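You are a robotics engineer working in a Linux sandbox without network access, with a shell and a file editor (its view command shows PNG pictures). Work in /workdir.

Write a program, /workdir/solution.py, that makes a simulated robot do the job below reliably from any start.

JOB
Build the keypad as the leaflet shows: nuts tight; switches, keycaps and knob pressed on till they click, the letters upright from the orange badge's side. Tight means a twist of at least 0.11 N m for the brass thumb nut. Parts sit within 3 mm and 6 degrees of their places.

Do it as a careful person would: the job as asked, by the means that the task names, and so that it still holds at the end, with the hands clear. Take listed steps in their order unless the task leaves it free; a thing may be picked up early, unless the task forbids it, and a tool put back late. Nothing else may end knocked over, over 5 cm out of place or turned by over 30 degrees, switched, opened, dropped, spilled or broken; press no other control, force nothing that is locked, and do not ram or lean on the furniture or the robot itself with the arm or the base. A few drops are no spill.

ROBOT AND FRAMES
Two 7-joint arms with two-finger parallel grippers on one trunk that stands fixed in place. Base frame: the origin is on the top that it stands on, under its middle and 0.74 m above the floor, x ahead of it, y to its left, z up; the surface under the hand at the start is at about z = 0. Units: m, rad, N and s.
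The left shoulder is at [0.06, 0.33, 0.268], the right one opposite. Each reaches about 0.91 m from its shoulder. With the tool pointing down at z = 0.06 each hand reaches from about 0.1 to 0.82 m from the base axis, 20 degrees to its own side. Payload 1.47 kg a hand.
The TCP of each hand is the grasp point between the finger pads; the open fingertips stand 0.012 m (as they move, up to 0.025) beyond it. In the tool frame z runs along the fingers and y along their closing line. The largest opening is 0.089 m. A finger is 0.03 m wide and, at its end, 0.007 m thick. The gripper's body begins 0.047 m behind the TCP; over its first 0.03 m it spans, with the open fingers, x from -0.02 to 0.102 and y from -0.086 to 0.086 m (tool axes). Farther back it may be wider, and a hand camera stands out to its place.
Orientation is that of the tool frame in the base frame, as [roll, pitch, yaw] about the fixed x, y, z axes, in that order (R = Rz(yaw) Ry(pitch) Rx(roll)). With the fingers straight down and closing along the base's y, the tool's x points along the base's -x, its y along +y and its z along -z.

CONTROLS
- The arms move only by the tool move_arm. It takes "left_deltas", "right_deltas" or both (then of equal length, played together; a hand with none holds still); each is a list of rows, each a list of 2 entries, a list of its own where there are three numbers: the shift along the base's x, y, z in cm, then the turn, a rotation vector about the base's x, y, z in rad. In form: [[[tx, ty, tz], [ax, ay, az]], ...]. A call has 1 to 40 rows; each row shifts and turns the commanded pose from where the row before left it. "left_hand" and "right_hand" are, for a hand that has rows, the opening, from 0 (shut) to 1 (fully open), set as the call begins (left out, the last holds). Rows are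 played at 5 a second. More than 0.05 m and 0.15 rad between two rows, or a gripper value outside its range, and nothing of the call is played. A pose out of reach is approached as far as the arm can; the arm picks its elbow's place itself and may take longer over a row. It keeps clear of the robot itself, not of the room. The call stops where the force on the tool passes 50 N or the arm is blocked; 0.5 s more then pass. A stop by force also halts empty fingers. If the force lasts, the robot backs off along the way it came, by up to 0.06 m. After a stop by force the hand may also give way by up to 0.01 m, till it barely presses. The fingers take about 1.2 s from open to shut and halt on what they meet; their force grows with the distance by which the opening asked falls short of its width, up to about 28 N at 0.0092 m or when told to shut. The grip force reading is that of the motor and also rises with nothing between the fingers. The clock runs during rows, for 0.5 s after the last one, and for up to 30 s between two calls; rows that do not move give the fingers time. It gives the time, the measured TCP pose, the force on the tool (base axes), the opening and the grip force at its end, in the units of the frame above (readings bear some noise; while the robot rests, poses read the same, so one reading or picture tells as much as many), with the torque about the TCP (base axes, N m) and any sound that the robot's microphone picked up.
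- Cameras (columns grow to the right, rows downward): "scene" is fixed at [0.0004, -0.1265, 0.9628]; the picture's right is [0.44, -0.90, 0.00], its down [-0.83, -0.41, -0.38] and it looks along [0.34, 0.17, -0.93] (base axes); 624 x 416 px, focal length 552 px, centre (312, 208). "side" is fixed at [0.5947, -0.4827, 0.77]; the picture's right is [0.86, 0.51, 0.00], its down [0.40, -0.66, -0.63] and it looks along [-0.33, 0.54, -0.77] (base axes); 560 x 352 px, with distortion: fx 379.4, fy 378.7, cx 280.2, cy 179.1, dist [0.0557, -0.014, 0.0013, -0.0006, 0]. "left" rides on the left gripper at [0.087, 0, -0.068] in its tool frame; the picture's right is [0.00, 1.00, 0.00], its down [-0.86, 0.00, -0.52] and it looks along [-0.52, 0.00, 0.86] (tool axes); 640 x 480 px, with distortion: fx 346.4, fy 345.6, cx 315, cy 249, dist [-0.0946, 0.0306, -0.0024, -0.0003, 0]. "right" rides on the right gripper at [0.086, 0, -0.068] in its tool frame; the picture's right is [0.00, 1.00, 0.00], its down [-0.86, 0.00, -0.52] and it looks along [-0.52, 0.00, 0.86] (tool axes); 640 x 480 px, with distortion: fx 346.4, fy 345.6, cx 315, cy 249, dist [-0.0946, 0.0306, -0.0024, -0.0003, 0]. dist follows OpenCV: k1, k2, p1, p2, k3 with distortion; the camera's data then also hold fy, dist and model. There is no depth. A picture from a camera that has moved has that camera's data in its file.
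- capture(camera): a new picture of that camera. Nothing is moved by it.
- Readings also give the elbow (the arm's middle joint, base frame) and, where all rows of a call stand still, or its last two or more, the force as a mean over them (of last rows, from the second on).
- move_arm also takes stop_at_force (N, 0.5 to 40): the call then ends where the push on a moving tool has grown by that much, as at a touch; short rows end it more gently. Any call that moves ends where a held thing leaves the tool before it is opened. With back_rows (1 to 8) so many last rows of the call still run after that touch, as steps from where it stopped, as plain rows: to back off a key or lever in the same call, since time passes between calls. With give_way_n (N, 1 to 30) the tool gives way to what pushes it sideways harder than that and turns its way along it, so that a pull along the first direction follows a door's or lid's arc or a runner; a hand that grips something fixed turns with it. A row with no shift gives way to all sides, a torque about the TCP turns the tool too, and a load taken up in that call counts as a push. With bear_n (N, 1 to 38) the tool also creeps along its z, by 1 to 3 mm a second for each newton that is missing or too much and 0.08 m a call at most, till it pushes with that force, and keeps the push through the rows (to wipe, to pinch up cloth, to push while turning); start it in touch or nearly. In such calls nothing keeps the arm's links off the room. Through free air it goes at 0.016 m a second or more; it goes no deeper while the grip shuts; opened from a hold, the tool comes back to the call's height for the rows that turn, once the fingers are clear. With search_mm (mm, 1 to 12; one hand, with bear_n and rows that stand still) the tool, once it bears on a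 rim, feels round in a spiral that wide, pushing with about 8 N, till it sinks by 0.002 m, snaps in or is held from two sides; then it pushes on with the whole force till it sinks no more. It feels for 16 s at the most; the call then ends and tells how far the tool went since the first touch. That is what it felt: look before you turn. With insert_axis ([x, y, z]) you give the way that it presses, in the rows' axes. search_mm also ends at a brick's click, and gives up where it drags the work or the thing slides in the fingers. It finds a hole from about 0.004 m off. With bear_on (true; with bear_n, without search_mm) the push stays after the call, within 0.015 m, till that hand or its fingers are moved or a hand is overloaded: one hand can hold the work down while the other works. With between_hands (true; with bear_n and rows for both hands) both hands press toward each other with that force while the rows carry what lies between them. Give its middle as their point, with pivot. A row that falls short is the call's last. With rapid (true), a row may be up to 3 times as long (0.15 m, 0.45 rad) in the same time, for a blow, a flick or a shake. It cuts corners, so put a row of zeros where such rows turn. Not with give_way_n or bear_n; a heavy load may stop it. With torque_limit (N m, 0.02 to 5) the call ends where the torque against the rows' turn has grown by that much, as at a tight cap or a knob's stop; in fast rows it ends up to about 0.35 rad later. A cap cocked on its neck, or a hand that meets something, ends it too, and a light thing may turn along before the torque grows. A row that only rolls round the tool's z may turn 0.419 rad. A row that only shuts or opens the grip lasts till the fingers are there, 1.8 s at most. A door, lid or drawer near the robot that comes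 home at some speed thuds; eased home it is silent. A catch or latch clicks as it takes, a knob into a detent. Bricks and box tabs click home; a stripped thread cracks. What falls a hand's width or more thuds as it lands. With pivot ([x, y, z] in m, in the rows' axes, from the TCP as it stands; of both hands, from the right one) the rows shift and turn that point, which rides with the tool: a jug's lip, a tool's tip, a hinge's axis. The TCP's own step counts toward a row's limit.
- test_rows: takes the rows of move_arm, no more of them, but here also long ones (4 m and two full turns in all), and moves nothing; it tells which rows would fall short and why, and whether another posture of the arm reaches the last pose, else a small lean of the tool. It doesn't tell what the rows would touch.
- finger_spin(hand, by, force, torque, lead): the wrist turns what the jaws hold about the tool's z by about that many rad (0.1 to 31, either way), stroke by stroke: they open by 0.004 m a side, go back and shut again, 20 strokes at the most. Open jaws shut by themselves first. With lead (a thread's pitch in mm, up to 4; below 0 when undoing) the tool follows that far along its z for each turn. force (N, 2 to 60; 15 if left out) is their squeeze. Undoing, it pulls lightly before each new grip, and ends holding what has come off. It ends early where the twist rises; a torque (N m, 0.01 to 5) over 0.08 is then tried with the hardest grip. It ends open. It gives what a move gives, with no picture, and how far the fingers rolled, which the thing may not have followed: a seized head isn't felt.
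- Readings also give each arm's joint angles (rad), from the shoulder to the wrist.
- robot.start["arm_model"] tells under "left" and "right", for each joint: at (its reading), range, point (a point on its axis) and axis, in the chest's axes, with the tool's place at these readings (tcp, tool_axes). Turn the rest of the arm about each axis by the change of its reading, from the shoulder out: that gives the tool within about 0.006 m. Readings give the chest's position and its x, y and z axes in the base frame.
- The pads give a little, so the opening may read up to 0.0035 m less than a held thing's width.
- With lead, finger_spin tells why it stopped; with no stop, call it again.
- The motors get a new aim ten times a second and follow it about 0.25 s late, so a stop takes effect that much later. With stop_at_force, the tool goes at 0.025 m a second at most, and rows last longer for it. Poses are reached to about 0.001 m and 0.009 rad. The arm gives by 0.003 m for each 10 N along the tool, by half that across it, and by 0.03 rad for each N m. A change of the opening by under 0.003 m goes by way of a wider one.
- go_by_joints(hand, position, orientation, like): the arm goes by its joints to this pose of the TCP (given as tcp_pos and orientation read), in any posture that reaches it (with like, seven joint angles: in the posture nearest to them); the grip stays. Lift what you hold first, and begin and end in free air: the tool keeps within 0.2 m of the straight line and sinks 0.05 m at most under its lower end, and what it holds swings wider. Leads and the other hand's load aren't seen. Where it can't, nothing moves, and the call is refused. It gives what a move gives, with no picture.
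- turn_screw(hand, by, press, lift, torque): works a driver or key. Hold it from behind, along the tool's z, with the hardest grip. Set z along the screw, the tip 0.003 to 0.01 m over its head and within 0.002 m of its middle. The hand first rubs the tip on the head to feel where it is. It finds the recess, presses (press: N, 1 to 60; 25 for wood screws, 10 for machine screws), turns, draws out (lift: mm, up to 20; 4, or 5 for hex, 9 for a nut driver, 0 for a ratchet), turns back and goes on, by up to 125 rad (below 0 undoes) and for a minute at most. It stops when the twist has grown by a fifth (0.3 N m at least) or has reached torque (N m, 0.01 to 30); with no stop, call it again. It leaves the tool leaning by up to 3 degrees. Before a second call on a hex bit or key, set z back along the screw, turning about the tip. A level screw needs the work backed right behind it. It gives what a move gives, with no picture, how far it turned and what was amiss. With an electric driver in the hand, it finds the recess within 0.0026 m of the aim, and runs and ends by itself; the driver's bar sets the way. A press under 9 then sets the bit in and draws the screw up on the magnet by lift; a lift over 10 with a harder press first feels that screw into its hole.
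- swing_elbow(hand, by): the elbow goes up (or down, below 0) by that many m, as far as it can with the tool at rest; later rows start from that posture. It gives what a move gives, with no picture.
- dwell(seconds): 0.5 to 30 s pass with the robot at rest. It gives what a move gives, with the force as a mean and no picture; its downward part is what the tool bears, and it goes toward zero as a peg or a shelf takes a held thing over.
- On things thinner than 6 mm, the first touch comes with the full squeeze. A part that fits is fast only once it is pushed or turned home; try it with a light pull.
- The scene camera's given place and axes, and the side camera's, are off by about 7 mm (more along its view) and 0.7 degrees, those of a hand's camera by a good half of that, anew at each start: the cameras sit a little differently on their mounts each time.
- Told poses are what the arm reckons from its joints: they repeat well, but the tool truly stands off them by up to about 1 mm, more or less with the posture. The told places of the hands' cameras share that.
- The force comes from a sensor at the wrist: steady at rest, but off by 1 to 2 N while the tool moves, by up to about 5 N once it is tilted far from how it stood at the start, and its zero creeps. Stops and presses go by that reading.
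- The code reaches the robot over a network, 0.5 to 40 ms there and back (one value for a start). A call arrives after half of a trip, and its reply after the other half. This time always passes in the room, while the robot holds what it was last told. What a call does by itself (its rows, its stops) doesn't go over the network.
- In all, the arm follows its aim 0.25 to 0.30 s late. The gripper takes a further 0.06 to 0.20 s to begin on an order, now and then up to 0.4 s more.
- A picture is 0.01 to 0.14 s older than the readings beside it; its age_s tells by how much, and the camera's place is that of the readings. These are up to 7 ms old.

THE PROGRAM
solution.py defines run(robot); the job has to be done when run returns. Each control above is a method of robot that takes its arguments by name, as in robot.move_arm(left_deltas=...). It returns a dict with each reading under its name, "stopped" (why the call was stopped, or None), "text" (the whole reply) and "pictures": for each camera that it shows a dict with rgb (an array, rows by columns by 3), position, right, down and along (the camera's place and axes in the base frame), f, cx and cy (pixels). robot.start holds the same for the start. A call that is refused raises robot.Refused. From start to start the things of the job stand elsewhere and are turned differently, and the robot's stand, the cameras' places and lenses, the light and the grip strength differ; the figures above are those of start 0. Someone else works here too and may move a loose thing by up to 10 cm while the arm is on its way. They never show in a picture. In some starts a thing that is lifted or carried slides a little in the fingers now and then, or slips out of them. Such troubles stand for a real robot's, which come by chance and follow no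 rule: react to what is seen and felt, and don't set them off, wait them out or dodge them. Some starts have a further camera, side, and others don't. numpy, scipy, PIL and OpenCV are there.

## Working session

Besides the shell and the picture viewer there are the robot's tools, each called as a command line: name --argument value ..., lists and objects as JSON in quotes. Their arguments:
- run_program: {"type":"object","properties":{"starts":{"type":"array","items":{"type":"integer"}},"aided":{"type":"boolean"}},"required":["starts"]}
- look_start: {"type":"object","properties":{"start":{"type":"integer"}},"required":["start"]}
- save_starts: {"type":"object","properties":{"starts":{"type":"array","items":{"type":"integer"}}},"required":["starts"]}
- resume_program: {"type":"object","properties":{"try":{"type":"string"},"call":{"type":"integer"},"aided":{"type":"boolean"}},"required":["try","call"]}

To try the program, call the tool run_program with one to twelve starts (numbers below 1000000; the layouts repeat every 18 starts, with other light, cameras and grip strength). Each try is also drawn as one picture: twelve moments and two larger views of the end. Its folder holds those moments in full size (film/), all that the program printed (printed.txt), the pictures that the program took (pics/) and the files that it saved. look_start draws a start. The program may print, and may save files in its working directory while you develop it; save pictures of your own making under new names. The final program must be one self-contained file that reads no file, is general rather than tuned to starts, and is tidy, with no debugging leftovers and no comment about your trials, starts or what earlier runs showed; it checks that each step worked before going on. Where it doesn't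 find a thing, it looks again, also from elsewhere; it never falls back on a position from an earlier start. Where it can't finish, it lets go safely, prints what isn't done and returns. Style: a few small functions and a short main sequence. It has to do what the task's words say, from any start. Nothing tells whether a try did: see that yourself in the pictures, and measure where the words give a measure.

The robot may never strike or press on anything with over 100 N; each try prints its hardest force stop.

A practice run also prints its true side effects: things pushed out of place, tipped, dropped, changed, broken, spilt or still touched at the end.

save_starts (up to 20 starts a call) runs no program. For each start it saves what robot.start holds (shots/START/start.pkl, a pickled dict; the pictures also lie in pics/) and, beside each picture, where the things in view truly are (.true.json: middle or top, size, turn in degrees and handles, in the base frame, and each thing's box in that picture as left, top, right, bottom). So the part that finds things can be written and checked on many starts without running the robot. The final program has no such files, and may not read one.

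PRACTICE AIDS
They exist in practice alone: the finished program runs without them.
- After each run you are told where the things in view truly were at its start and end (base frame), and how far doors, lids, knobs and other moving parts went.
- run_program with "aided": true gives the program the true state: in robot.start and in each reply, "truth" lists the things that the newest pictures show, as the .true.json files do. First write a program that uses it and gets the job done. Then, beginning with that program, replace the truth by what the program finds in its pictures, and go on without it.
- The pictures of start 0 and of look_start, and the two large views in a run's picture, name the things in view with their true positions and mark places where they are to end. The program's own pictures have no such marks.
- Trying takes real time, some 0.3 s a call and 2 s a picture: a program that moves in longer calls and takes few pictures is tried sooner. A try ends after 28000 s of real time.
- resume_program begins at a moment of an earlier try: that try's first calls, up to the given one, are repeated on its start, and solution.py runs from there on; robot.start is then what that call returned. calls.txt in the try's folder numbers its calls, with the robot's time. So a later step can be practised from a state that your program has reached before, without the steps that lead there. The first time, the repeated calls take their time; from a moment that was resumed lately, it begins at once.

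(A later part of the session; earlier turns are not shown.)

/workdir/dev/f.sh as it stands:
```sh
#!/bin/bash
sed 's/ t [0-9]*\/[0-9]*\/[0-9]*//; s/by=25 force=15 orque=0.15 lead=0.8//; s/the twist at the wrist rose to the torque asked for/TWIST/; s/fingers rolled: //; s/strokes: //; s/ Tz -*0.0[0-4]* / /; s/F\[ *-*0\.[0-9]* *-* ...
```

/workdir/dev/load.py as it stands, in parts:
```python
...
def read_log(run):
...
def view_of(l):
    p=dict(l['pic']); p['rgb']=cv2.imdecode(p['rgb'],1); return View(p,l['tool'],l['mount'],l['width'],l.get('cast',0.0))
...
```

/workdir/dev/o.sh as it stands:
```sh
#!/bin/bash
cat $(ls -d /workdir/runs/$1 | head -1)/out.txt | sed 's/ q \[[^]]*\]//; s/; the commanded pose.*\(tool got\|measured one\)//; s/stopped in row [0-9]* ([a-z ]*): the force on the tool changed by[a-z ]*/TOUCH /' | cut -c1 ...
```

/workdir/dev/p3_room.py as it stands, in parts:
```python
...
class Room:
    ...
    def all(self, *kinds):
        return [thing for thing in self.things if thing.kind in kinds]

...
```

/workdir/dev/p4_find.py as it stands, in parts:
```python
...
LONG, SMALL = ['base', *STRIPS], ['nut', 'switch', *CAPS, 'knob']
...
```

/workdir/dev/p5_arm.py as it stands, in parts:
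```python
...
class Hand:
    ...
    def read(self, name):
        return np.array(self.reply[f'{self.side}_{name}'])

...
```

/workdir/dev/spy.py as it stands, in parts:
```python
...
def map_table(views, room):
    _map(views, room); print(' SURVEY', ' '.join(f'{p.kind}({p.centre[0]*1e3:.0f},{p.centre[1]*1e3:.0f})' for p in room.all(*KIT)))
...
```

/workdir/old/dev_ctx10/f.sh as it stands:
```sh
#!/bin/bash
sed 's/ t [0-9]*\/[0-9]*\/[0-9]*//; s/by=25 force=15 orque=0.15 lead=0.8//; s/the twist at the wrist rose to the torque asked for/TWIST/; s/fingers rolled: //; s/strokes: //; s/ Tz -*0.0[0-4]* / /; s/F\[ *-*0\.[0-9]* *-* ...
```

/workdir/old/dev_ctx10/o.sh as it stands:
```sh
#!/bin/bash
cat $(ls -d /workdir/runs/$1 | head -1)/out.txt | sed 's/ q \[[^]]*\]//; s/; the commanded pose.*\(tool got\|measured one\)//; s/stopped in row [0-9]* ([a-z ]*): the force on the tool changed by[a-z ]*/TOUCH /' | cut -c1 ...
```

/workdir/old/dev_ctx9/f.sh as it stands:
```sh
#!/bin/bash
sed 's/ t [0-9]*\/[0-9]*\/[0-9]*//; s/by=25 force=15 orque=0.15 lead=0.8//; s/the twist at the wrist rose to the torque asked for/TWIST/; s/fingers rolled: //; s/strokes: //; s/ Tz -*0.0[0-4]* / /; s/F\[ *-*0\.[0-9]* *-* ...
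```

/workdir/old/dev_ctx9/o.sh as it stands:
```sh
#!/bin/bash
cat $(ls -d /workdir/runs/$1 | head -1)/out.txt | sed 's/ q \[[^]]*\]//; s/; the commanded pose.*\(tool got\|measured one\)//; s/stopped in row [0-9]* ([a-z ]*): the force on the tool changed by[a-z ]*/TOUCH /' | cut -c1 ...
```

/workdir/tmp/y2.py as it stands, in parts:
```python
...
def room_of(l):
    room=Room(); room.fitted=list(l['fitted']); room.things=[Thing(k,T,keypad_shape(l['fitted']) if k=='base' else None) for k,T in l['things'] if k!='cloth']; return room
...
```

```bash
cd /workdir; dev/o.sh 039_start170 2000 | grep -E "SURVEY" | cut -c1-900; dev/o.sh 039_start170 | sed -n 96,135p | dev/f.sh 150; cat dev/p3_room.py; cat tmp/y2.py
```

```text
 SURVEY base(265,0) foam(363,70) circuit(363,-150) plate(285,238) nut(320,-18) white(111,52) nut(185,-70) red(202,75) blue(306,-140) knob(300,-216) switch(137,163) switch(109,2) switch(190,-134) yellow(79,-200) switch(141,-38) green(162,-243) switch(53,-160)
 SURVEY base(265,-0) circuit(265,-1) plate(285,238) nut(319,-19) nut(184,-69) white(112,50) red(202,75) blue(306,-140) knob(299,-215) switch(137,163) switch(108,1) switch(191,-133) yellow(74,-199) switch(140,-37) green(161,-243) switch(53,-160)
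 SURVEY base(431,-309) white(111,51) red(202,75) blue(305,-140) knob(299,-215) switch(136,163) switch(108,2) yellow(77,-200) switch(117,-94) switch(139,-37) green(162,-242)
 inspect nut pic 36 share 0.60 col 0.90 [319.5 -18.1 8.3] yaw 47.7 tilt 0.0 
 SHIFT nut [319.5 -18.1 8.3] yaw 47.7 tilt 0.0
 #116 go l [327.3 39.8 139. ] y-210 l-1 w 88.8 
 #117 go l [322.3 -21. 85.7] y-222 l-5 w 88.8 
 GRASP nut left hold [ 0.5 -0. 27.2] w 18
 follow nut pic 37 share 0.81 moved [-0.3 0.2 0. ] [ 0. -0. 0.2] 
 #119 mo l [322.2 -19.4 55.5] y-222 l-5 _hand=0.278 w 25.2 
 #120 mo l [320.8 -18.9 34.9] y-222 l-5 force=4 w 25.2 
 follow nut pic 38 share 0.89 moved [ 0.2 -0.2 0. ] [0. 0. 0.3] 
 #122 mo l [320.7 -18.9 34.9] y-222 l-5 _hand=0.064 w 18.0 
 #123 mo l [322.1 -20.5 85.3] y-222 l-5 force=7 w 18.0 
 #124 go l [303.4 158.8 84.9] y-210 l-5 w 18.0 
 #125 mo l [302.5 158.6 54.5] y-210 l-5 w 18.0 
 #126 mo l [300.7 159.6 34.9] y-210 l-5 force=3 F[-0.3 -0.1 1.2] w 18.0 TOUCH 
 #127 mo l [300.7 159.6 34.8] y-210 l-5 _hand=0.281 w 24.8 
 #128 mo l [303. 159. 84.7] y-210 l-5 force=7 w 24.8 
 #129 mo l [302.9 158.8 84.8] y-210 l-5 _hand=1.0 w 88.8 
 #130 go l [272. -1.1 134.2] y-180 l0 w 88.8 
 #132 go l [257.8 -0.3 133.9] y0 l-0 w 88.8 
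 inspect base pic 40 share 0.70 col 0.12 [265.1 -0.7 8.2] yaw -89.8 tilt 0.1 
 SHIFT base [265.1 -0.7 8.2] yaw -89.8 tilt 0.1
 #134 go l [286.5 48.5 142. ] y-217 l0 w 88.8 
 #135 go l [264.8 -0.3 81.8] y-90 l0 w 88.8 
 GRASP base left hold [ 0. 0. 23.7] w 51
 follow base pic 41 share 0.78 moved [-0.4 0.3 0.1] [ 0. -0.2 -0.1] 
 #137 mo l [265.3 0.5 52.1] y-90 l-0 _hand=0.657 F[-0.2 -0.4 1. ] w 58.8 
 #138 mo l [265.5 -0. 31.6] y-90 l-0 force=4 w 58.8 
 follow base pic 42 share 0.79 moved [-0.2 -0.1 0.2] [-0.1 -0. 0.1] 
 #140 mo l [265.2 -0. 31.7] y-90 l-0 _hand=0.443 F[-1.1 -0.6 1. ] w 52.0 
 #141 mo l [265.7 0.2 82.1] y-90 l-0 force=18 F[-0.7 -0.2 -7.7] w 52.0 
 #142 go l [299.5 330.5 73.5] y-180 l-0 F[-0.2 -0.4 -7.7] w 52.0 
 #143 mo l [299.2 330.4 43.8] y-180 l-0 F[-0.5 -0.4 -7.8] w 52.0 
 #144 mo l [299.7 329.7 24.2] y-180 l-0 force=3 F[-0.3 -0.3 -7.5] w 52.0 TOUCH 
 #145 mo l [300. 330.5 24.1] y-180 l-0 _hand=0.664 w 58.8 
 #146 mo l [300. 330.4 74.1] y-180 l-0 force=7 w 58.8 
 #147 mo l [300. 330.4 74. ] y-180 l-0 _hand=1.0 w 88.8 
 #148 go l [307. 330.4 126.7] y-180 l-0 w 88.8 
 #150 go l [296.5 337.1 126.6] y-60 l-0 w 88.8 
 inspect base pic 44 share 0.75 col 1.12 [299. 329.4 -0.8] yaw -179.6 tilt 0.1 
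 SHIFT base [299. 329.4 -0.8] yaw -179.6 tilt 0.1


# ------------------------------------------------------------------ the room

CELL = 2 * MM
TABLE = grid(np.arange(0, 0.62, CELL), np.arange(-0.6, 0.599, CELL), [0]).reshape(-1, 600, 3)


class Room:
    """All that the arms have to keep clear of. The parts that are fitted count as the base's own shape."""

    def __init__(self):
        self.things, self.fitted, self.mistakes = [Thing('stand', pose()), Thing('columns', pose())], [], []
        self.surveyed = False

    def all(self, *kinds):
        return [thing for thing in self.things if thing.kind in kinds]

    def but(self, *things):
        return [thing for thing in self.things if thing not in things]

    @property
    def keypad(self):
        if not self.all('base'):
            raise Trouble('the base is not to be seen')
        return self.all('base')[0]

    def ground(self, points):
        """The height of the table or the board under the points."""
        return sum(8 * MM * board.covers(points) for board in self.all('board'))

    def litter(self, spot):
        """The loose parts that lie on that thing or right beside it."""
        return [part for part in self.all(*STRIPS, *SMALL) if spot.covers(apply(part.pose, part.shape.skin), 5 * MM).any()]

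    def clearance(self, spheres, ignore=(), within=12 * MM):
        """The least gap between each stack of balls and the room, as far as it is under the reach given."""
        points, radii = spheres[..., :3], spheres[..., 3]
        gap = np.minimum.reduce([points[..., 2], 0.6 - np.abs(points[..., 1]), 0.64 - points[..., 0], radii + within]) - radii
        for thing in self.but(*ignore):
            reach = np.abs(thing.pose[:3, :3]) @ thing.shape.half + within
            near = np.logical_and.reduce([np.abs(points[..., k] - thing.centre[k]) < reach[k] + radii for k in range(3)])
            if near.any():
                local, r = apply(inv(thing.pose), points[near]), radii[near]
                gap[near] = np.minimum.reduce([gap[near]] + [s.distance(local, r + within) - r for s in thing.shape.bodies])
        return gap.min(-1, initial=within)

    def hidden(self, eyes, point):
        """From which of the eyes something tall stands before the point."""
        rays = point + np.linspace(0.25, 1, 12)[:, None] * (eyes - point)[:, None]
        return self.clearance(balls(rays, 9 * MM)) < 0

    def leeway(self, points, things):
        """How far the ground is flat and free of these things around each point."""
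        free = np.uint8(cv2.Laplacian(self.ground(TABLE), -1) == 0)
        for thing in things:
            for solid in thing.shape.solids[thing.kind == 'board':]:
                cells = (apply(thing.pose, solid.corners) - TABLE[0, 0])[:, [1, 0]] / CELL
                cv2.fillConvexPoly(free, cv2.convexHull(cells.round().astype(np.int32)), 0)
        return sample(cv2.distanceTransform(free, cv2.DIST_L2, 5), (points - TABLE[0, 0])[..., [1, 0]] / CELL) * CELL
exec(open('/workdir/dev/lab.py').read())
import itertools
def keypad_shape(fitted):
    STEPS=[x for x in globals()["STEPS"] if x[0]!="nut" or "nut" in fitted]
    s=SHAPES['base']
    for (k,at,h) in STEPS[:len(fitted)]: s=s.joined(SHAPES[k],pose(np.r_[at,h]*MM))
    return s
def room_of(l):
    room=Room(); room.fitted=list(l['fitted']); room.things=[Thing(k,T,keypad_shape(l['fitted']) if k=='base' else None) for k,T in l['things'] if k!='cloth']; return room
if __name__=='__main__':
  for r in sys.argv[1:]:
    L=read_log(r); n=0
    for tag,g in itertools.groupby(L,key=lambda l:l['tag']):
        S=list(g)
        if tag!='survey' or len(S)<8 or n>3: continue
        n+=1; V=[view_of(l) for l in S]; t=time.time(); room=room_of(S[0]); [setattr(b,"sure",n>1) for b in room.all("base")]; map_table(V,room)
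        TT=[t for l in S for t in l['truth'] if t['name'] in KIND]; out=''
        for p in room.all(*KIT):
            c=[t for t in TT if KIND[t['name']]==p.kind]; u=min(c,key=lambda t:norm(t['centre']-p.centre)) if c else None
            e=norm((p.centre-u["centre"])[:2])*1e3 if u else 99
            if e>5 and p.kind!="knob": out+=f' {p.kind} e{e:.0f} {(p.centre*1e3).round().tolist()};'
        print(r,'fitted',len(room.fitted),'t',round(time.time()-t,1),len(room.all('cloth')),len(room.all(*KIT))+len(room.fitted),out)
        if 0:
            site=building_site(room); print('    site',site.centre*1e3,[p.kind for p in room.litter(site)], 'litter',[p.kind for p in room.litter(room.keypad)])
```

```bash
cd /workdir; cat dev/p4_find.py
```

```text
# ------------------------------------------------------------------ finding things

# The parts of the kit and how many there are of each.
STRIPS = ['foam', 'circuit', 'plate']
LONG, SMALL = ['base', *STRIPS], ['nut', 'switch', *CAPS, 'knob']
KIT = {**dict.fromkeys(LONG + SMALL, 1), 'nut': 2, 'switch': 5}

# Each keycap's legend, its width in mm, and whether it is paler (1) or darker (-1) than the cap.
LEGENDS = {'red': ('ESC', 11.6, 1), 'green': ('GO', 8.6, 1), 'yellow': ('ON', 8.2, -1), 'blue': ('UP', 7.8, 1),
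           'white': ('RUN', 11.6, -1)}


@lru_cache(None)
def lettering(kind):
    """A picture of the keycap's legend, with 4 pixels to the mm."""
    word, width, ink = LEGENDS[kind]
    page = cv2.putText(np.zeros((160, 400), np.uint8), word, (20, 120), cv2.FONT_HERSHEY_SIMPLEX, 4, 255, 16)
    x, y, w, h = cv2.boundingRect(page)
    half = round(width * 2)
    letters = cv2.resize(np.float32(page[y:y + h, x:x + w]), (2 * half, 18), interpolation=cv2.INTER_AREA)
    return ink * cv2.GaussianBlur(np.pad(letters, ((5, 5), (25 - half, 25 - half))), (0, 0), 1.2)


def read_legend(views, kind, T, trust=0.0):
    """The keycap's pose, turned so that its legend reads best, and how well it does; about 0 is middling."""
    face = (grid(15.5 - np.arange(32), np.arange(54) - 26.5, [48])[:, [1, 0, 2]] * MM / 4).reshape(32, 54, 3)
    poses, matches = T @ about(Z, turns(4)), np.array([trust, 0, 0, 0])
    views = [view for view in views if unit(view.eye - T[:3, 3]) @ T[:3, 2] > 0.3]
    for k, turned in enumerate(poses):
        for view in views:
            patch = sample(view.rgb, view.project(apply(turned, face))).mean(2)
            matches[k] += (cv2.matchTemplate(patch, lettering(kind), cv2.TM_CCOEFF_NORMED).max() - 0.55) / len(views)
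    return poses[matches.argmax()], matches.max()


def colour_score(views, shape, poses, count):
    """How well the pictures show the shape's paints where it would be at each of the poses; about 1 at best."""
    speckles, poses, total = shape.speckles(count), np.float32(poses), 0
    eyes = apply(inv(poses), np.float32([view.eye for view in views])) - np.float32(shape.middle)
    far = norm(eyes, axis=-1, keepdims=True)
    eyes *= far.reshape(-1, len(views), 1).mean(0) ** 2 / far ** 3
    for paint, rows in speckles.items():
        points = apply(poses, rows[:, :3])
        for k, view in enumerate(views):
            facing = np.maximum(eyes[..., k, :] @ rows[:, 3:].T, 0)
            total += (facing * view.evidence(paint, view.pixels(points))).sum(-1)
    return total * 4 / sum(map(len, speckles.values())) / len(views)


def climb(views, shape, poses, stride, count):
    """Improves the poses on the colour score, by steps up to the stride along and about their axes.
    Gives those that did best, the best first, with their scores."""
    middle, poses = pose(shape.middle), poses.reshape(-1, 4, 4)
    moving = np.diag(stride)[np.flatnonzero(stride)]
    for scale in np.geomspace(1, 0.15, 9):
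        steps = scale * np.vstack([np.zeros(6), moving, -moving])
        scores = colour_score(views, shape, poses[:, None] @ middle @ pose(steps[:, :3], steps[:, 3:]) @ inv(middle), count)
        up, down = np.split(scores[:, 1:] - scores[:, :1], 2, axis=1)
        step = (up - down) / (np.maximum(-2 * (up + down), np.abs(up - down)) + 1e-3) @ moving * scale
        poses = poses @ middle @ pose(step[:, :3], step[:, 3:]) @ inv(middle)
        poses = poses[np.argsort(-scores.max(1))[:max(6, int(0.7 * len(poses)))]]
    scores = colour_score(views, shape, poses, count)
    return poses[np.argsort(-scores)], np.sort(scores)[::-1]


def rough_poses(views, shape, point, count):
    """Poses of a small part near the point, an upright one first, with their colour scores."""
    centred = pose(-shape.middle)
    upright = pose(point + grid([-3, 3], [-3, 3], [0]) * MM)[:, None] @ about(Z, np.array([0, 30, 60]) * DEG)
    tumbled = about(Z, turns(8))[:, None, None] @ about(X, np.array([35, 90, 130, 180]) * DEG)[:, None] @ about(Z, [0, 45 * DEG])
    first, scores = climb(views, shape, upright @ centred, [4 * MM] * 3 + [0, 0, 0.3], count)
    others, more = climb(views, shape, pose(apply(first[0], shape.middle)) @ tumbled @ centred, [2.5 * MM] * 3 + [0.3] * 3, count)
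    return np.vstack([first[:1], others]), np.r_[scores[0], more - 0.08]


def locate(views, part, blockers=()):
    """The part's pose near where it is thought to be, however it lies, and the share of its edges that were found."""
    shape, found = part.shape, []
    if part.kind in LONG:
        guesses = part.pose @ pose(grid([-8, 8], [-4, 4], [0]) * MM)
        flat = climb(views, shape, level(guesses), [6 * MM, 5 * MM, 4 * MM, 0, 0, 0.05], 1200)[0][0]
        free = climb(views, shape, guesses, [6 * MM, 5 * MM, 4 * MM, 0.12, 0.04, 0.05], 1200)[0][0]
        rolled = [climb(views, shape, along(Z, 8 * MM) @ level(guesses) @ about(X, roll), [6 * MM] * 3 + [0.2, 0.04, 0.05], 1200)[0][0]
                  for roll in (-35 * DEG, 35 * DEG) if part.kind in STRIPS]
        guesses, over, count = np.array([flat, free, *rolled, part.pose]), about(Z, np.pi), 1200
    else:
        guesses, count = rough_poses(views, shape, part.centre, 250)[0][:5], 250
        over = pose(shape.middle) @ about(X, np.pi) @ pose(-shape.middle)
    for T in [*guesses, *guesses @ over]:
        upright = tilt(T) < 1e-4
        T, share = fit_edges(views, shape, T, [2 * MM] * 3 + [0.004 if upright else 0.2] * 2 + [0.2], blockers)
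        T, match = read_legend(views, part.kind, T) if part.kind in CAPS else (T, 0)
        sunk = sum(np.mean(other.shape.bodies[0].distance(apply(inv(other.pose) @ T, shape.skin), 0) < -2 * MM) for other in blockers)
        merit = share + 0.5 * match + 0.3 * colour_score(views, shape, T[None], count)[0] - 2 * sunk
        found.append((merit + upright * (0.02 if part.kind in LONG else 0.08), T, share))
    return max(found, key=lambda fit: fit[0])[1:]


class Plan:
    """The table from above, pieced together from pictures."""

    def __init__(self, views, room):
        tops = [room.ground(TABLE)] + [part.covers(TABLE) * (part.centre[2] + 5 * MM) for part in room.all(*LONG)]
        self.points = TABLE + np.multiply.outer(np.max(tops, 0) + 9 * MM, Z)
        self.views, self.pixels = views, [view.pixels(np.float32(self.points)) for view in views]
        self.weights = [np.float32(unit(view.eye - self.points)[..., 2] ** 6) for view in views]
        self.explain(room.things)

    def explain(self, things):
        for view in self.views:
            view.explain(things)

    def evidence(self, paints):
        total, shown = 0, 0.03
        for view, pixels, weight in zip(self.views, self.pixels, self.weights):
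            total += weight * np.max([view.evidence(paint, pixels) for paint in paints], 0)
            shown += weight * view.unexplained.take(pixels)
        return total / shown

    def patches(self, paints, half, yaws, count):
        """Poses of the rectangles of that half size which stand out most in these paints, with their merits."""
        evidence, rim = self.evidence(paints), 8 * MM
        cells = np.arange(-int((norm(half) + rim) / CELL) - 1, int((norm(half) + rim) / CELL) + 2)
        offsets = grid(cells, cells, [0]).reshape(len(cells), len(cells), 3) * CELL
        merit, best = np.full(evidence.shape, -9.0), np.zeros(evidence.shape)
        for yaw in yaws:
            out = (np.abs(apply(about(Z, -yaw), offsets))[..., :2] - half).max(-1)
            inside, around = out < 0, (out > 2 * MM) & (out < rim)
            found = cv2.filter2D(evidence, -1, np.float32(inside / inside.sum() - 0.6 * around / around.sum()))
            merit, best = np.maximum(merit, found), np.where(found > merit, yaw, best)
        while merit.max() > 0.35 and count:
            cell, count = np.unravel_index(merit.argmax(), merit.shape), count - 1
            yield pose(self.points[cell], best[cell] * Z), merit.max()
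            merit[norm(self.points - self.points[cell], axis=2) < 1.5 * half.min()] = -9

    def heaps(self):
        """Bodies that cover the heaps of cloth."""
        for paint in ('red', 'orange', 'mustard', 'green'):
            mask = cv2.morphologyEx(np.uint8(cv2.blur(self.evidence([paint]), (5, 5)) > 0.2), cv2.MORPH_OPEN, np.ones((15, 15)))
            count, labels = cv2.connectedComponents(mask)
            for k in range(1, count):
                foot = TABLE[labels == k]
                yield Thing('cloth', pose(), Shape(Solid(paint, foot, foot + 20 * MM * Z, 0.6 * foot + 0.4 * foot.mean(0) + 70 * MM * Z)))

    def nearest(self, point):
        """The four pictures that show the point best."""
        shown = [view for view in self.views if view.shows(view.project(point), 12)] or self.views
        return sorted(shown, key=lambda view: norm(view.eye - point) - view.unexplained.take(view.pixels(point)))[:4]


def find_furniture(views, room):
    """Finds the wooden board and the leaflet behind it."""
    shape = SHAPES['board']
    for board, _ in Plan(views, room).patches(['wood'], shape.half[:2], np.arange(-102, -77, 3) * DEG, 1):
        board = climb(views, shape, board @ along(Z, -9 * MM), [4 * MM, 4 * MM, 0, 0, 0, 0.02], 3000)[0][0]
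        board = fit_edges(views, Shape(shape.solids[0]), board, [3 * MM, 3 * MM, 1e-5, 1e-4, 1e-4, 0.02])[0]
        guesses = board @ pose(grid(np.linspace(-0.16, 0.16, 9), [0.145, 0.185], [0]))
        leaflet = climb(views, SHAPES['leaflet'], guesses, [20 * MM, 20 * MM, 0, 0, 0, 0.08], 2000)[0][0]
        room.things += [Thing('board', board), Thing('leaflet', leaflet)]


def find_long_parts(plan, room, known):
    """Finds the base and the loose strips, where they stand out or where they were known to be."""
    for kind in (kind for kind in LONG if kind not in room.fitted and not room.all(kind)):
        guesses = [part for part in known if part.kind == kind]
        shape = guesses[0].shape if guesses else SHAPES[kind]
        paints = [SHAPES[layer].solids[0].paint for layer in LONG if layer == kind or (kind == 'base' and layer in room.fitted)]
        guesses += [Thing(kind, T @ along(Z, -5 * MM), shape) for T, _ in plan.patches(paints, shape.half[:2], turns(72)[:36], 1)]
        fits = [(*locate(plan.nearest(part.centre), part), part) for part in guesses]
        if fits:
            T, _, part = max(fits, key=lambda fit: fit[1])
            part.pose = T
            room.things.append(part)
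            plan.explain(room.things)


def find_small_parts(plan, room):
    """Finds as many of each small part as are still loose, the likeliest first."""
    missing, suspects = {kind: KIT[kind] - room.fitted.count(kind) for kind in SMALL}, []
    labels = [Thing('label', board.pose @ pose([231 * MM, -112 * MM, 0])) for board in room.all('board')]
    for kind in filter(missing.get, SMALL):
        for T, merit in plan.patches(list(SHAPES[kind].speckles(80)), np.full(2, 8 * MM), [0.0], 14):
            poses, scores = rough_poses(plan.nearest(T[:3, 3]), SHAPES[kind], T[:3, 3], 80)
            part = Thing(kind, poses[scores.argmax()])
            doubts = sum(other.kind == kind and norm(other.centre - part.centre) < 10 * MM for other in room.mistakes)
            doubts += sum(label.covers(part.centre) for label in labels)  # the board's label looks like a switch
            suspects.append((scores.max() * merit * 0.6 ** doubts, part))
    for score, part in sorted(suspects, key=lambda suspect: -suspect[0]):
        if missing[part.kind] and score > 0.15 and all(norm(part.centre - other.centre) > 10 * MM for other in room.all(*SMALL)):
            room.things.append(part)
            missing[part.kind] -= 1


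def map_table(views, room):
    """Finds all that lies on the table anew; once the base is known for sure, only the loose things."""
    known = room.all(*LONG)
    if any(base.sure for base in room.all('base')):
        room.things = room.all('stand', 'columns', 'board', 'leaflet', 'base')
    else:
        room.things = room.all('stand', 'columns')
        find_furniture(views, room)
    plan = Plan(views, room)
    find_long_parts(plan, room, known)
    room.things += plan.heaps()
    find_small_parts(Plan(views, room), room)
```

```bash
cd /workdir; cat > tmp/c1.py <<'E'
exec(open('/workdir/tmp/y2.py').read().split("if __name__")[0])
for r in sys.argv[1:]:
    L=read_log(r); n=0
    for tag,g in itertools.groupby(L,key=lambda l:l['tag']):
        S=list(g)
        if tag!='survey' or len(S)<8: continue
        n+=1; V=[view_of(l) for l in S]; room=room_of(S[0]); [setattr(b,"sure",n>1) for b in room.all("base")]; map_table(V,room)
        print(r,n,room.fitted,[(t.kind,(t.centre*1e3).round().tolist(),(t.shape.half*1e3).round().tolist(),t.shape.solids[0].paint) for t in room.all('cloth','board',*LONG)])
E
python3 tmp/c1.py 039_start170; cat dev/p2_view.py | sed -n 1,120p
```

```text
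039_start170 1 [] [('board', [276.0, -0.0, 8.0], [280.0, 125.0, 8.0], 'wood'), ('base', [265.0, 0.0, 20.0], [100.0, 26.0, 13.0], 'steel'), ('foam', [363.0, 70.0, 17.0], [98.0, 21.0, 2.0], 'foam'), ('circuit', [363.0, -150.0, 25.0], [98.0, 21.0, 10.0], 'green'), ('plate', [285.0, 238.0, 19.0], [98.0, 21.0, 3.0], 'purple'), ('cloth', [256.0, 486.0, 35.0], [96.0, 98.0, 35.0], 'red'), ('cloth', [481.0, 493.0, 35.0], [99.0, 99.0, 35.0], 'orange'), ('cloth', [556.0, 535.0, 35.0], [62.0, 59.0, 35.0], 'orange'), ('cloth', [308.0, -456.0, 35.0], [84.0, 68.0, 35.0], 'mustard'), ('cloth', [271.0, -560.0, 35.0], [103.0, 40.0, 35.0], 'green')]
039_start170 2 ['foam'] [('board', [276.0, -0.0, 8.0], [280.0, 125.0, 8.0], 'wood'), ('base', [265.0, -0.0, 22.0], [100.0, 26.0, 13.0], 'steel'), ('circuit', [265.0, -1.0, 31.0], [98.0, 21.0, 10.0], 'green'), ('plate', [285.0, 238.0, 18.0], [98.0, 21.0, 3.0], 'purple'), ('cloth', [256.0, 486.0, 35.0], [96.0, 98.0, 35.0], 'red'), ('cloth', [481.0, 492.0, 35.0], [99.0, 100.0, 35.0], 'orange'), ('cloth', [558.0, 535.0, 35.0], [60.0, 57.0, 35.0], 'orange'), ('cloth', [308.0, -456.0, 35.0], [84.0, 68.0, 35.0], 'mustard'), ('cloth', [271.0, -560.0, 35.0], [103.0, 40.0, 35.0], 'green'), ('cloth', [266.0, 0.0, 35.0], [20.0, 94.0, 35.0], 'green')]
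039_start170 3 ['foam', 'circuit', 'plate', 'nut', 'nut', 'switch'] [('board', [276.0, -0.0, 8.0], [280.0, 125.0, 8.0], 'wood'), ('base', [431.0, -309.0, 16.0], [100.0, 26.0, 17.0], 'steel'), ('cloth', [256.0, 486.0, 35.0], [96.0, 98.0, 35.0], 'red'), ('cloth', [481.0, 494.0, 35.0], [99.0, 100.0, 35.0], 'orange'), ('cloth', [560.0, 536.0, 35.0], [58.0, 60.0, 35.0], 'orange'), ('cloth', [308.0, -456.0, 35.0], [84.0, 68.0, 35.0], 'mustard'), ('cloth', [271.0, -560.0, 35.0], [103.0, 40.0, 35.0], 'green')]


# ---------------------------------------------------------------- pictures

# Each paint's log brightness, warmth and greenness, and how far these may be off.
PAINTS = {
    'mat': [(4.55, -0.38, 0.075), (0.7, 0.15, 0.06)], 'wood': [(4.85, 0.61, 0.1), (0.7, 0.16, 0.06)],
    'red': [(4.35, 1.15, -0.4), (1, 0.65, 0.3)], 'green': [(4.35, -0.2, 0.68), (0.9, 0.5, 0.45)],
    'yellow': [(4.55, 1.65, 0.6), (0.9, 0.7, 0.35)], 'blue': [(4.4, -0.95, -0.01), (0.9, 0.45, 0.1)],
    'white': [(5.3, 0.13, 0.045), (0.85, 0.22, 0.07)], 'black': [(3.3, 0.1, 0.07), (0.8, 0.9, 0.15)],
    'brass': [(4.7, 0.95, 0.28), (1.2, 0.55, 0.13)], 'steel': [(5.2, 0.13, 0.045), (1, 0.22, 0.07)],
    'foam': [(4.1, 0.08, 0.03), (0.45, 0.2, 0.07)], 'purple': [(4.8, -0.22, -0.35), (0.8, 0.3, 0.2)],
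    'orange': [(4.7, 1.4, 0.1), (1.2, 0.6, 0.22)], 'mustard': [(4.3, 1.45, 0.55), (1.3, 0.8, 0.38)],
    'paper': [(5.2, 0.15, 0.05), (0.9, 0.3, 0.1)],
}
GROUNDS = np.float32([PAINTS['mat'][0], PAINTS['wood'][0]])


def sample(image, uv, how=cv2.INTER_LINEAR):
    """The image's values at pixel places of any shape."""
    flat = np.asarray(uv, np.float32).reshape(-1, 2)
    block = np.resize(flat, (len(flat) // 512 + 1, 512, 2))
    values = cv2.remap(image, block, None, how, borderMode=cv2.BORDER_REPLICATE)
    return values.reshape(-1, *image.shape[2:])[:len(flat)].reshape(*np.shape(uv)[:-1], *image.shape[2:])


def tones_of(rgb):
    """Log brightness, warmth and greenness."""
    return np.log(rgb + np.float32(6)) @ np.float32([[1 / 3, 1, -0.5], [1 / 3, 0, 1], [1 / 3, -1, -0.5]])


def colour_cast(rgb):
    """The shift of the tones at which the picture shows the most of both the mat and the wood."""
    casts = np.float32(grid([0], np.arange(-0.7, 0.7, 0.05), np.arange(-0.2, 0.2, 0.025)))
    off = tones_of(rgb[::10, ::10]).reshape(-1, 1, 1, 3) - GROUNDS[:, None] - casts
    return casts[(np.abs(off) < (1.2, 0.1, 0.04)).all(-1).sum(0).prod(0).argmax()]


def even_tones(rgb, cast):
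    """The tones with the light evened out by way of the mat and the wood in view, from a guess at the cast."""
    tones = tones_of(rgb)
    off = tones[::4, ::4] - GROUNDS[:, None, None]
    for gate in ((1, 0.25, 0.08), (1, 0.15, 0.06), (1.3, 0.14, 0.05)):
        weight = np.exp(-(np.square(np.square((off - cast) / gate))).sum(3, keepdims=True)) + 1e-9
        cast = (off * weight).sum((0, 1, 2)) / weight.sum()
    light = np.concatenate([off * weight, weight], 3).sum(0)
    light = cv2.GaussianBlur(light, (0, 0), 3) + 0.05 * cv2.GaussianBlur(light, (0, 0), 12) + 0.005 * light.mean((0, 1))
    return tones - cv2.resize(np.float32(light[..., :3] / light[..., 3:]), rgb.shape[1::-1])


class View:
    """A hand camera's picture, with the pose of the tool that carried the camera."""

    def __init__(self, picture, tool, mount, width, cast=0.0):
        self.rgb, self.cast = picture['rgb'].astype(np.float32), cast
        self.focal = np.array([picture['f'], picture.get('fy', picture['f'])])
        self.centre = np.array([picture['cx'], picture['cy']])
        self.dist = np.array(picture.get('dist', np.zeros(5)))
        self.camera = tool @ mount
        self.eye = self.camera[:3, 3]
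        self.fingers = [Thing('finger', tool @ F, shape) for F in finger_poses(width) for shape in (FINGER, LINKAGE)]
        self.unexplained, self.maps = None, {}

    @cached_property
    def likeness(self):
        """For each paint, how well each pixel matches it, from 0 to 100."""
        tones = cv2.split(even_tones(self.rgb, self.cast))
        misses = {paint: sum(cv2.pow((tone - middle) / half, 6) for tone, middle, half in zip(tones, *box))
                  for paint, box in PAINTS.items()}
        misses['brass'] = np.where(self.rgb[..., 0] > 242, np.minimum(misses['brass'], 0.6), misses['brass'])  # glare
        return {paint: np.int8(100 / (1 + miss)) for paint, miss in misses.items()}

    def explain(self, things):
        """From now on, what these things and the fingers account for is no evidence of anything else."""
        solids = [(solid.paint, apply(thing.pose, solid.skin)) for thing in self.fingers + things for solid in thing.shape.solids]
        masks = {}
        for paint, points in sorted(solids, key=lambda solid: solid[1][:, 2].max()):
            uv = self.project(points[(points - self.eye) @ self.camera[:3, 2] > 0.02])
            if paint != 'wood' and self.shows(uv, -40).any():
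                outline = cv2.convexHull(uv.round().astype(np.int32))
                for under in masks.values() if paint in ('foam', 'green', 'purple') else ():
                    cv2.fillConvexPoly(under, outline, 0)
                paint = 'green' if paint == 'hole' else paint  # the circuit board shows through the plate
                cv2.fillConvexPoly(masks.setdefault(paint, np.zeros(self.rgb.shape[:2], np.uint8)), outline, 1)
        self.unexplained, self.maps = np.ones(self.rgb.shape[:2], bool), {}
        self.unexplained[[0, -1]] = self.unexplained[:, [0, -1]] = False
        for paint, mask in masks.items():
            theirs = True if paint in ('robot', 'paper') else self.likeness[paint] > 15
            self.unexplained &= ~(theirs & (cv2.dilate(mask, np.ones((7, 7))) > 0))

    def pixels(self, points):
        """The flat index of the pixel where each point shows; of one on the border, if it lies outside."""
        u, v = np.moveaxis(self.project(points) + 0.5, -1, 0).astype(np.int32)
        height, width = self.rgb.shape[:2]
        return v.clip(0, height - 1) * width + u.clip(0, width - 1)

    def evidence(self, paint, pixels):
        """How much these pixels speak for the paint (up to 1) or against it (down to -1)."""
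        if paint not in self.maps:
            match = self.likeness[paint] / np.float32(100)
            ground = np.maximum(self.likeness['mat'], self.likeness['wood'] * (paint != 'wood')) / np.float32(100)
            self.maps[paint] = np.int8(100 * self.unexplained * (match * (1 - 0.7 * ground) - (1 - match) * (0.4 + 0.6 * ground)))
        return self.maps[paint].take(pixels) / np.float32(100)

    def project(self, points):
        q = (points - self.eye.astype(points.dtype)) @ self.camera[:3, :3].astype(points.dtype)
        x, y = (np.clip(q[..., k] / np.maximum(q[..., 2], 1e-3), -1.6, 1.6) for k in (0, 1))
        k1, k2, p1, p2, k3 = self.dist.tolist()
        r2 = x * x + y * y
        gain = 1 + r2 * (k1 + r2 * (k2 + r2 * k3))
        return np.stack([x * gain + 2 * p1 * x * y + p2 * (r2 + 2 * x * x),
                         y * gain + p1 * (r2 + 2 * y * y) + 2 * p2 * x * y], -1) * self.focal + self.centre

    def shows(self, uv, border=5):
        return ((uv > border) & (uv < np.array(self.rgb.shape[1::-1]) - 1 - border)).all(-1)

    def edge_points(self, shape, T, blockers=()):
        """The shape's visible edge points in its own frame, with their pixels and normals there."""
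        eye = apply(inv(T), self.eye)
        found = np.vstack([solid.edges(eye) for solid in shape.solids])
```

```bash
cd /workdir; for r in 162 170 172; do echo == $r; n=$(dev/o.sh 039_start$r | grep -n "came loose" | head -1 | cut -d: -f1); dev/o.sh 039_start$r | sed -n "$((n-7)),$((n+62))p" | dev/f.sh 130 | grep -v -E " go |follow|inspect base"; done
```

```text
== 162
 #298 mo r [315.5 40.1 66.4] y89 l-0 F[ 0.7 1.1 -0.4] w 14.4 
 #299 mo r [315. 41.2 66.8] y89 l-0 w 14.4 
 #300 mo r [315.7 40.6 66.5] y89 l-0 F[ 0.6 1.4 -0.4] w 14.4 
 #301 mo r [314.8 42.1 55.5] y88 l-0 force=7 F[ 1.2 4.5 -1.7] w 14.4 TOUCH ['heard: snap']
 FASTEN press_on gap 9.9 -> -1.1 True
 #302 mo r [315.2 40.6 55.8] y88 l-0 _hand=0.241 w 21.6 ['heard: pop']
 #303 mo r [315.4 40.6 106.3] y88 l-0 force=7 F[ 0.3 1.1 -0.1] w 21.6 
Trying again: the switch came loose again.
 #304 mo r [315.4 40.6 106.1] y88 l-0 _hand=1.0 F[ 0.8 1.2 -0.3] w 88.8 
 inspect switch pic 86 share 0.80 col 0.53 [314.9 45.6 25.6] yaw 89.0 tilt 0.1 
 inspect switch pic 88 share 0.75 col 0.65 [315. 45.4 25.3] yaw -1.3 tilt 0.1 
 SHIFT switch [315. 45.4 25.3] yaw -1.3 tilt 0.1
 GRASP switch right hold [-5.7 0. 29.8] w 14
 #315 mo r [314.6 45.3 74.9] y89 l5 _hand=0.242 F[ 0.3 1.1 -0.3] w 22.0 
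 #316 mo r [315.1 43. 56.9] y89 l5 force=4 F[0.2 1. 0.4] w 22.0 TOUCH 
 #318 mo r [315. 43.2 56.9] y89 l5 _hand=0.028 F[-0.1 1.7 0.1] w 14.4 ['heard: snap']
 #319 mo r [314.9 43.1 58.1] y89 l5 force=7 F[ 0. 2.5 -0.1] w 14.4 TOUCH ['heard: pop']
 #320 mo r [315.1 43.1 57.2] y89 l5 force=15 F[-0.1 0.2 2.5] w 14.4 ['heard: snap']
 #321 mo r [315.1 43.3 57.1] y89 l5 _hand=0.241 F[0.3 1.6 2. ] w 21.2 
 #322 mo r [315. 45.9 106.3] y89 l5 force=7 F[ 0.5 1.6 -0.4] w 21.2 
Trying again: the part is stuck.
 #323 mo r [314.9 45.8 106. ] y89 l5 _hand=1.0 F[ 0.4 1.5 -0.3] w 88.8 
 inspect switch pic 92 share 0.76 col 0.59 [314.7 45.5 25.4] yaw -0.8 tilt 0.0 
 inspect switch pic 94 share 0.81 col 0.67 [314.9 45.7 26.1] yaw 89.1 tilt 0.1 
 SHIFT switch [314.9 45.7 26.1] yaw 89.1 tilt 0.1
 GRASP switch right hold [-7. -0. 29.5] w 14
 #334 mo r [314.4 40. 75.8] y-91 l15 _hand=0.242 F[ 0.6 1.3 -0.4] w 21.6 
 #335 mo r [315.1 44. 58.6] y-91 l15 force=4 F[ 0.8 1.3 -0.1] w 21.6 TOUCH 
 #337 mo r [314.9 43.8 58.6] y-91 l15 _hand=0.028 F[0.2 1.1 0.8] w 14.4 
 #338 mo r [316.3 44.6 62.4] y-91 l15 force=7 F[0.5 0.9 5.3] w 14.4 TOUCH ['heard: pop']
 #339 mo r [316.2 45. 62.2] y-90 l15 force=15 F[ 1.6 0.3 11. ] w 14.4 
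 #340 mo r [316. 44.8 62.6] y-90 l15 _hand=0.241 F[ 0.3 1.7 -0.6] w 21.2 
 #341 mo r [314.1 35.4 104. ] y-90 l15 force=7 F[0.7 1.3 0.2] w 21.2 
Trying again: the part is stuck.
 #342 mo r [313.7 36.6 104.4] y-90 l15 _hand=1.0 F[ 0.8 1.3 -0.3] w 88.4 
 SURVEY base(315,51) white(210,-142) green(490,-206) knob(347,-301) blue(236,-9) switch(398,-169) yellow(169,18) red(130,91) switc
 inspect switch pic 106 share 0.88 col 0.61 [316.5 46.3 30.7] yaw -1.4 tilt 0.0 
 inspect switch pic 108 share 0.89 col 0.68 [315.9 46.3 30. ] yaw -0.9 tilt 0.1 
 SHIFT switch [315.9 46.3 30. ] yaw -0.9 tilt 0.1
== 170
 #414 mo r [ 402.3 -326.4 55.6] y-150 l-0 F[-0.4 1. 0.7] w 14.4 
 #415 mo r [ 402.4 -325.2 56.7] y-150 l-0 w 14.4 
 #416 mo r [ 402.4 -326.2 56.6] y-150 l-0 F[-0.6 1.1 0.8] w 14.4 
 #417 mo r [ 401.6 -326.3 47.1] y-150 l-0 force=7 F[-1.5 0.8 1.3] w 14.4 TOUCH ['heard: snap']
 FASTEN press_on gap 10.2 -> 0.7 True
 #418 mo r [ 402.1 -326.3 46.9] y-150 l-0 _hand=0.241 w 21.6 ['heard: pop']
 #419 mo r [ 402.1 -326.1 97. ] y-150 l-0 force=7 w 21.6 
Trying again: the switch came loose again.
 #420 mo r [ 402.2 -326.1 96.9] y-150 l-0 _hand=1.0 w 88.8 
 inspect switch pic 113 share 0.75 col 0.52 [ 398.6 -328.1 17.2] yaw 29.9 tilt 0.0 
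 inspect switch pic 115 share 0.78 col 0.59 [ 398.6 -328. 17. ] yaw 29.9 tilt 0.0 
 SHIFT switch [ 398.6 -328. 17. ] yaw 29.9 tilt 0.0
 GRASP switch right hold [-5.7 0. 29.8] w 14
 #431 mo r [ 398.8 -327.3 66.7] y-151 l5 _hand=0.242 F[-0.2 1. 0.8] w 21.2 
 #432 mo r [ 401.3 -326.7 47.9] y-151 l5 force=4 F[-0.3 1. 1.1] w 21.2 TOUCH 
 #434 mo r [ 401.1 -326.5 48. ] y-151 l5 _hand=0.028 F[-0.3 1.1 0.9] w 14.4 ['heard: snap']
 #435 mo r [ 398.6 -327. 98.3] y-151 l5 force=7 w 14.4 ['heard: pop']
 #437 mo r [300.3 -9.4 58.7] y-150 l5 w 14.4 
 #438 mo r [302.5 -8.5 39.6] y-150 l5 force=3 F[-0.2 1.2 1.1] w 14.4 TOUCH 
 #439 mo r [302.5 -8.5 39.6] y-150 l5 _hand=0.241 F[-0.3 1. 0.7] w 21.2 
 #440 mo r [300.5 -9.7 90.1] y-150 l5 force=7 w 21.2 
 #441 mo r [300.5 -9.6 89.5] y-150 l5 _hand=1.0 F[-0.3 1. 0.5] w 88.8 
 inspect switch pic 119 share 0.82 col 0.72 [300. -10. 7.9] yaw 29.8 tilt 0.1 
 GRASP switch right hold [ 3.5 0. 29.8] w 14
 #448 mo r [302.8 -8.3 57.4] y30 l0 _hand=0.242 F[-0.6 1.1 0.7] w 21.2 
 #449 mo r [303.1 -8.2 37.6] y30 l0 force=4 F[-0.6 1. 0.8] w 21.2 
 #451 mo r [303.1 -8. 37.8] y30 l0 _hand=0.028 F[-0.5 1.1 1.4] w 14.4 
 #452 mo r [302.6 -7.9 88.3] y30 l0 force=7 F[-0.5 1. 0.5] w 14.4 
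 bring switch pic 122 share 0.74 moved [ 0. 0. -0.4] [ 0. -0.5 -0. ] 
 #455 mo r [ 401.5 -326.6 96.8] y30 l0 F[-0.3 1.1 0.7] w 14.4 
 #456 mo r [ 401.3 -326.1 56.5] y30 l0 w 14.4 
 #457 mo r [ 401.3 -327.5 57.5] y30 l1 w 14.4 
 #458 mo r [ 401.5 -326.6 56.9] y30 l0 w 14.4 
 #459 mo r [ 401.8 -326.2 47. ] y30 l0 force=7 F[-0.5 1. 0.6] w 14.4 TOUCH 
 #460 mo r [ 401.7 -326. 46.9] y30 l0 ear_n=12 ch_mm=3 F[-0.6 1.1 1.3] w 14.4 stopped in row 3 (right hand): it sank and bears aga
 FASTEN press_on gap 9.9 -> -0.1 True
 #461 mo r [ 401.7 -326. 46.9] y30 l0 _hand=0.241 F[-0.6 0.7 1. ] w 21.6 
 #462 mo r [ 401.7 -326.5 96.2] y30 l0 force=7 w 21.6 
== STEP switch call 462 t 1994
 #463 mo r [ 401.9 -326.5 96.4] y30 l0 _hand=1.0 w 88.8 
 inspect switch pic 124 share 0.83 col 0.75 [140.4 -38.5 1.6] yaw -42.1 tilt 14.1 
 inspect switch pic 124 share 0.87 col 0.63 [106.6 1.7 0.2] yaw 41.9 tilt 0.0 
 SHIFT switch [140.4 -38.5 1.6] yaw -42.1 tilt 14.1
 GRASP switch right hold [ 1.3 0. 29.7] w 14
 #472 mo r [134.7 -36.3 51.8] y-207 l5 _hand=0.271 F[-0.3 1. 0.7] w 24.4 
 #473 mo r [137. -36.9 32.5] y-207 l5 force=4 F[-0.8 0.7 1.5] w 24.4 TOUCH 
 #475 mo r [136.7 -37. 32.6] y-207 l5 _hand=0.028 F[-1.8 0.6 1.2] w 14.4 
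 #476 mo r [134.8 -35.8 82.6] y-207 l5 force=7 F[-0.6 1.1 0.6] w 14.4 
== 172
 #312 mo l [293.1 -20. 105.2] y-120 l1 w 14.4 
 #313 mo l [293.7 -19.8 65.1] y-120 l0 w 14.4 
 #314 mo l [293.8 -19.8 64.9] y-120 l0 w 14.4 
 #315 mo l [293.4 -20.8 54.6] y-120 l0 force=7 F[-0.4 0.1 1. ] w 14.4 TOUCH ['heard: snap']
 FASTEN press_on gap 9.6 -> -0.8 True
 #316 mo l [293.6 -20.6 54.7] y-120 l1 _hand=0.241 w 21.6 ['heard: pop']
 #317 mo l [293.4 -20.5 105.3] y-120 l1 force=7 w 21.6 
Trying again: the switch came loose again.
 #318 mo l [293.9 -20. 105.2] y-120 l1 _hand=1.0 w 88.5 
 inspect switch pic 78 share 0.83 col 0.48 [291.9 -23.1 25.1] yaw 59.0 tilt 0.1 
 inspect switch pic 80 share 0.76 col 0.63 [291.8 -23.1 25. ] yaw 59.3 tilt 0.0 
 SHIFT switch [291.8 -23.1 25. ] yaw 59.3 tilt 0.0
 GRASP switch left hold [-5.7 -0. 29.8] w 14
 #329 mo l [292.1 -22.1 74.6] y-121 l5 _hand=0.242 w 21.6 
 #330 mo l [293.6 -20.4 55.9] y-121 l5 force=4 w 21.6 TOUCH 
 #332 mo l [293.6 -20.5 55.9] y-121 l5 _hand=0.028 w 14.4 ['heard: snap']
 #333 mo l [293.1 -20.7 56.9] y-121 l5 force=7 F[0.1 0.5 1.9] w 14.4 TOUCH ['heard: pop']
 #334 mo l [293.3 -20.5 55.8] y-121 l5 force=15 F[-0.6 1.1 3.1] w 14.4 ['heard: snap']
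 #335 mo l [293.3 -20.7 55.7] y-121 l5 _hand=0.241 F[-0.5 1. 3.4] w 21.3 
 #336 mo l [292.1 -22.3 104.2] y-121 l5 force=7 w 21.3 
Trying again: the part is stuck.
 #337 mo l [292.1 -22.3 104.5] y-121 l5 _hand=1.0 w 88.8 
 inspect switch pic 84 share 0.85 col 0.53 [291.6 -22.8 25.8] yaw 59.5 tilt 0.0 
 inspect switch pic 86 share 0.79 col 0.62 [291.8 -23. 25.5] yaw 58.8 tilt 0.0 
 SHIFT switch [291.8 -23. 25.5] yaw 58.8 tilt 0.0
 GRASP switch left hold [ 5.7 0. 29.8] w 14
 #348 mo l [291.6 -22. 74.9] y59 l-5 _hand=0.242 w 21.6 
 #349 mo l [292.9 -20.3 55.9] y59 l-5 force=4 w 21.6 TOUCH 
 #351 mo l [293.3 -20.6 56.1] y59 l-5 _hand=0.028 F[ 1.5 -1.2 0.5] w 14.4 
 #352 mo l [291.8 -21.7 105.7] y59 l-5 force=7 w 14.4 ['heard: pop']
 #354 mo l [260.9 71.2 57.9] y60 l-5 w 14.4 
 #355 mo l [261.4 73.7 39.2] y60 l-5 force=3 w 14.4 TOUCH 
 #356 mo l [261.4 73.7 39.1] y60 l-5 _hand=0.241 w 21.3 
 #357 mo l [259.9 71.5 89.6] y60 l-5 force=7 w 21.3 
 #358 mo l [260. 71.5 89.5] y60 l-5 _hand=1.0 w 88.8 
 inspect switch pic 90 share 0.91 col 0.70 [259.7 70.8 8.4] yaw 59.4 tilt 0.1 
 GRASP switch right hold [ 3.5 0. 29.8] w 14
 #366 mo r [258.8 67.1 57.8] y-121 l0 _hand=0.242 w 21.6 
 #367 mo r [258.7 67.1 38. ] y-121 l0 force=4 w 21.6 
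 #369 mo r [258.5 67.3 38.4] y-121 l0 _hand=0.028 w 14.4 
 #370 mo r [258.2 67.3 88.3] y-121 l0 force=7 w 14.4 
 bring switch pic 93 share 0.80 moved [ 0. -0.1 -0.3] [-0.1 -0.1 -0.2] 
 #373 mo r [294.1 -20.4 104.8] y59 l-0 w 14.4 
 #374 mo r [293.7 -20.7 64.6] y59 l-0 w 14.4 
 #375 mo r [293.5 -20.1 54.9] y59 l-0 force=7 F[ 0.2 1.6 -2.1] w 14.4 TOUCH ['heard: snap']
 FASTEN press_on gap 9.6 -> -0.1 True
```

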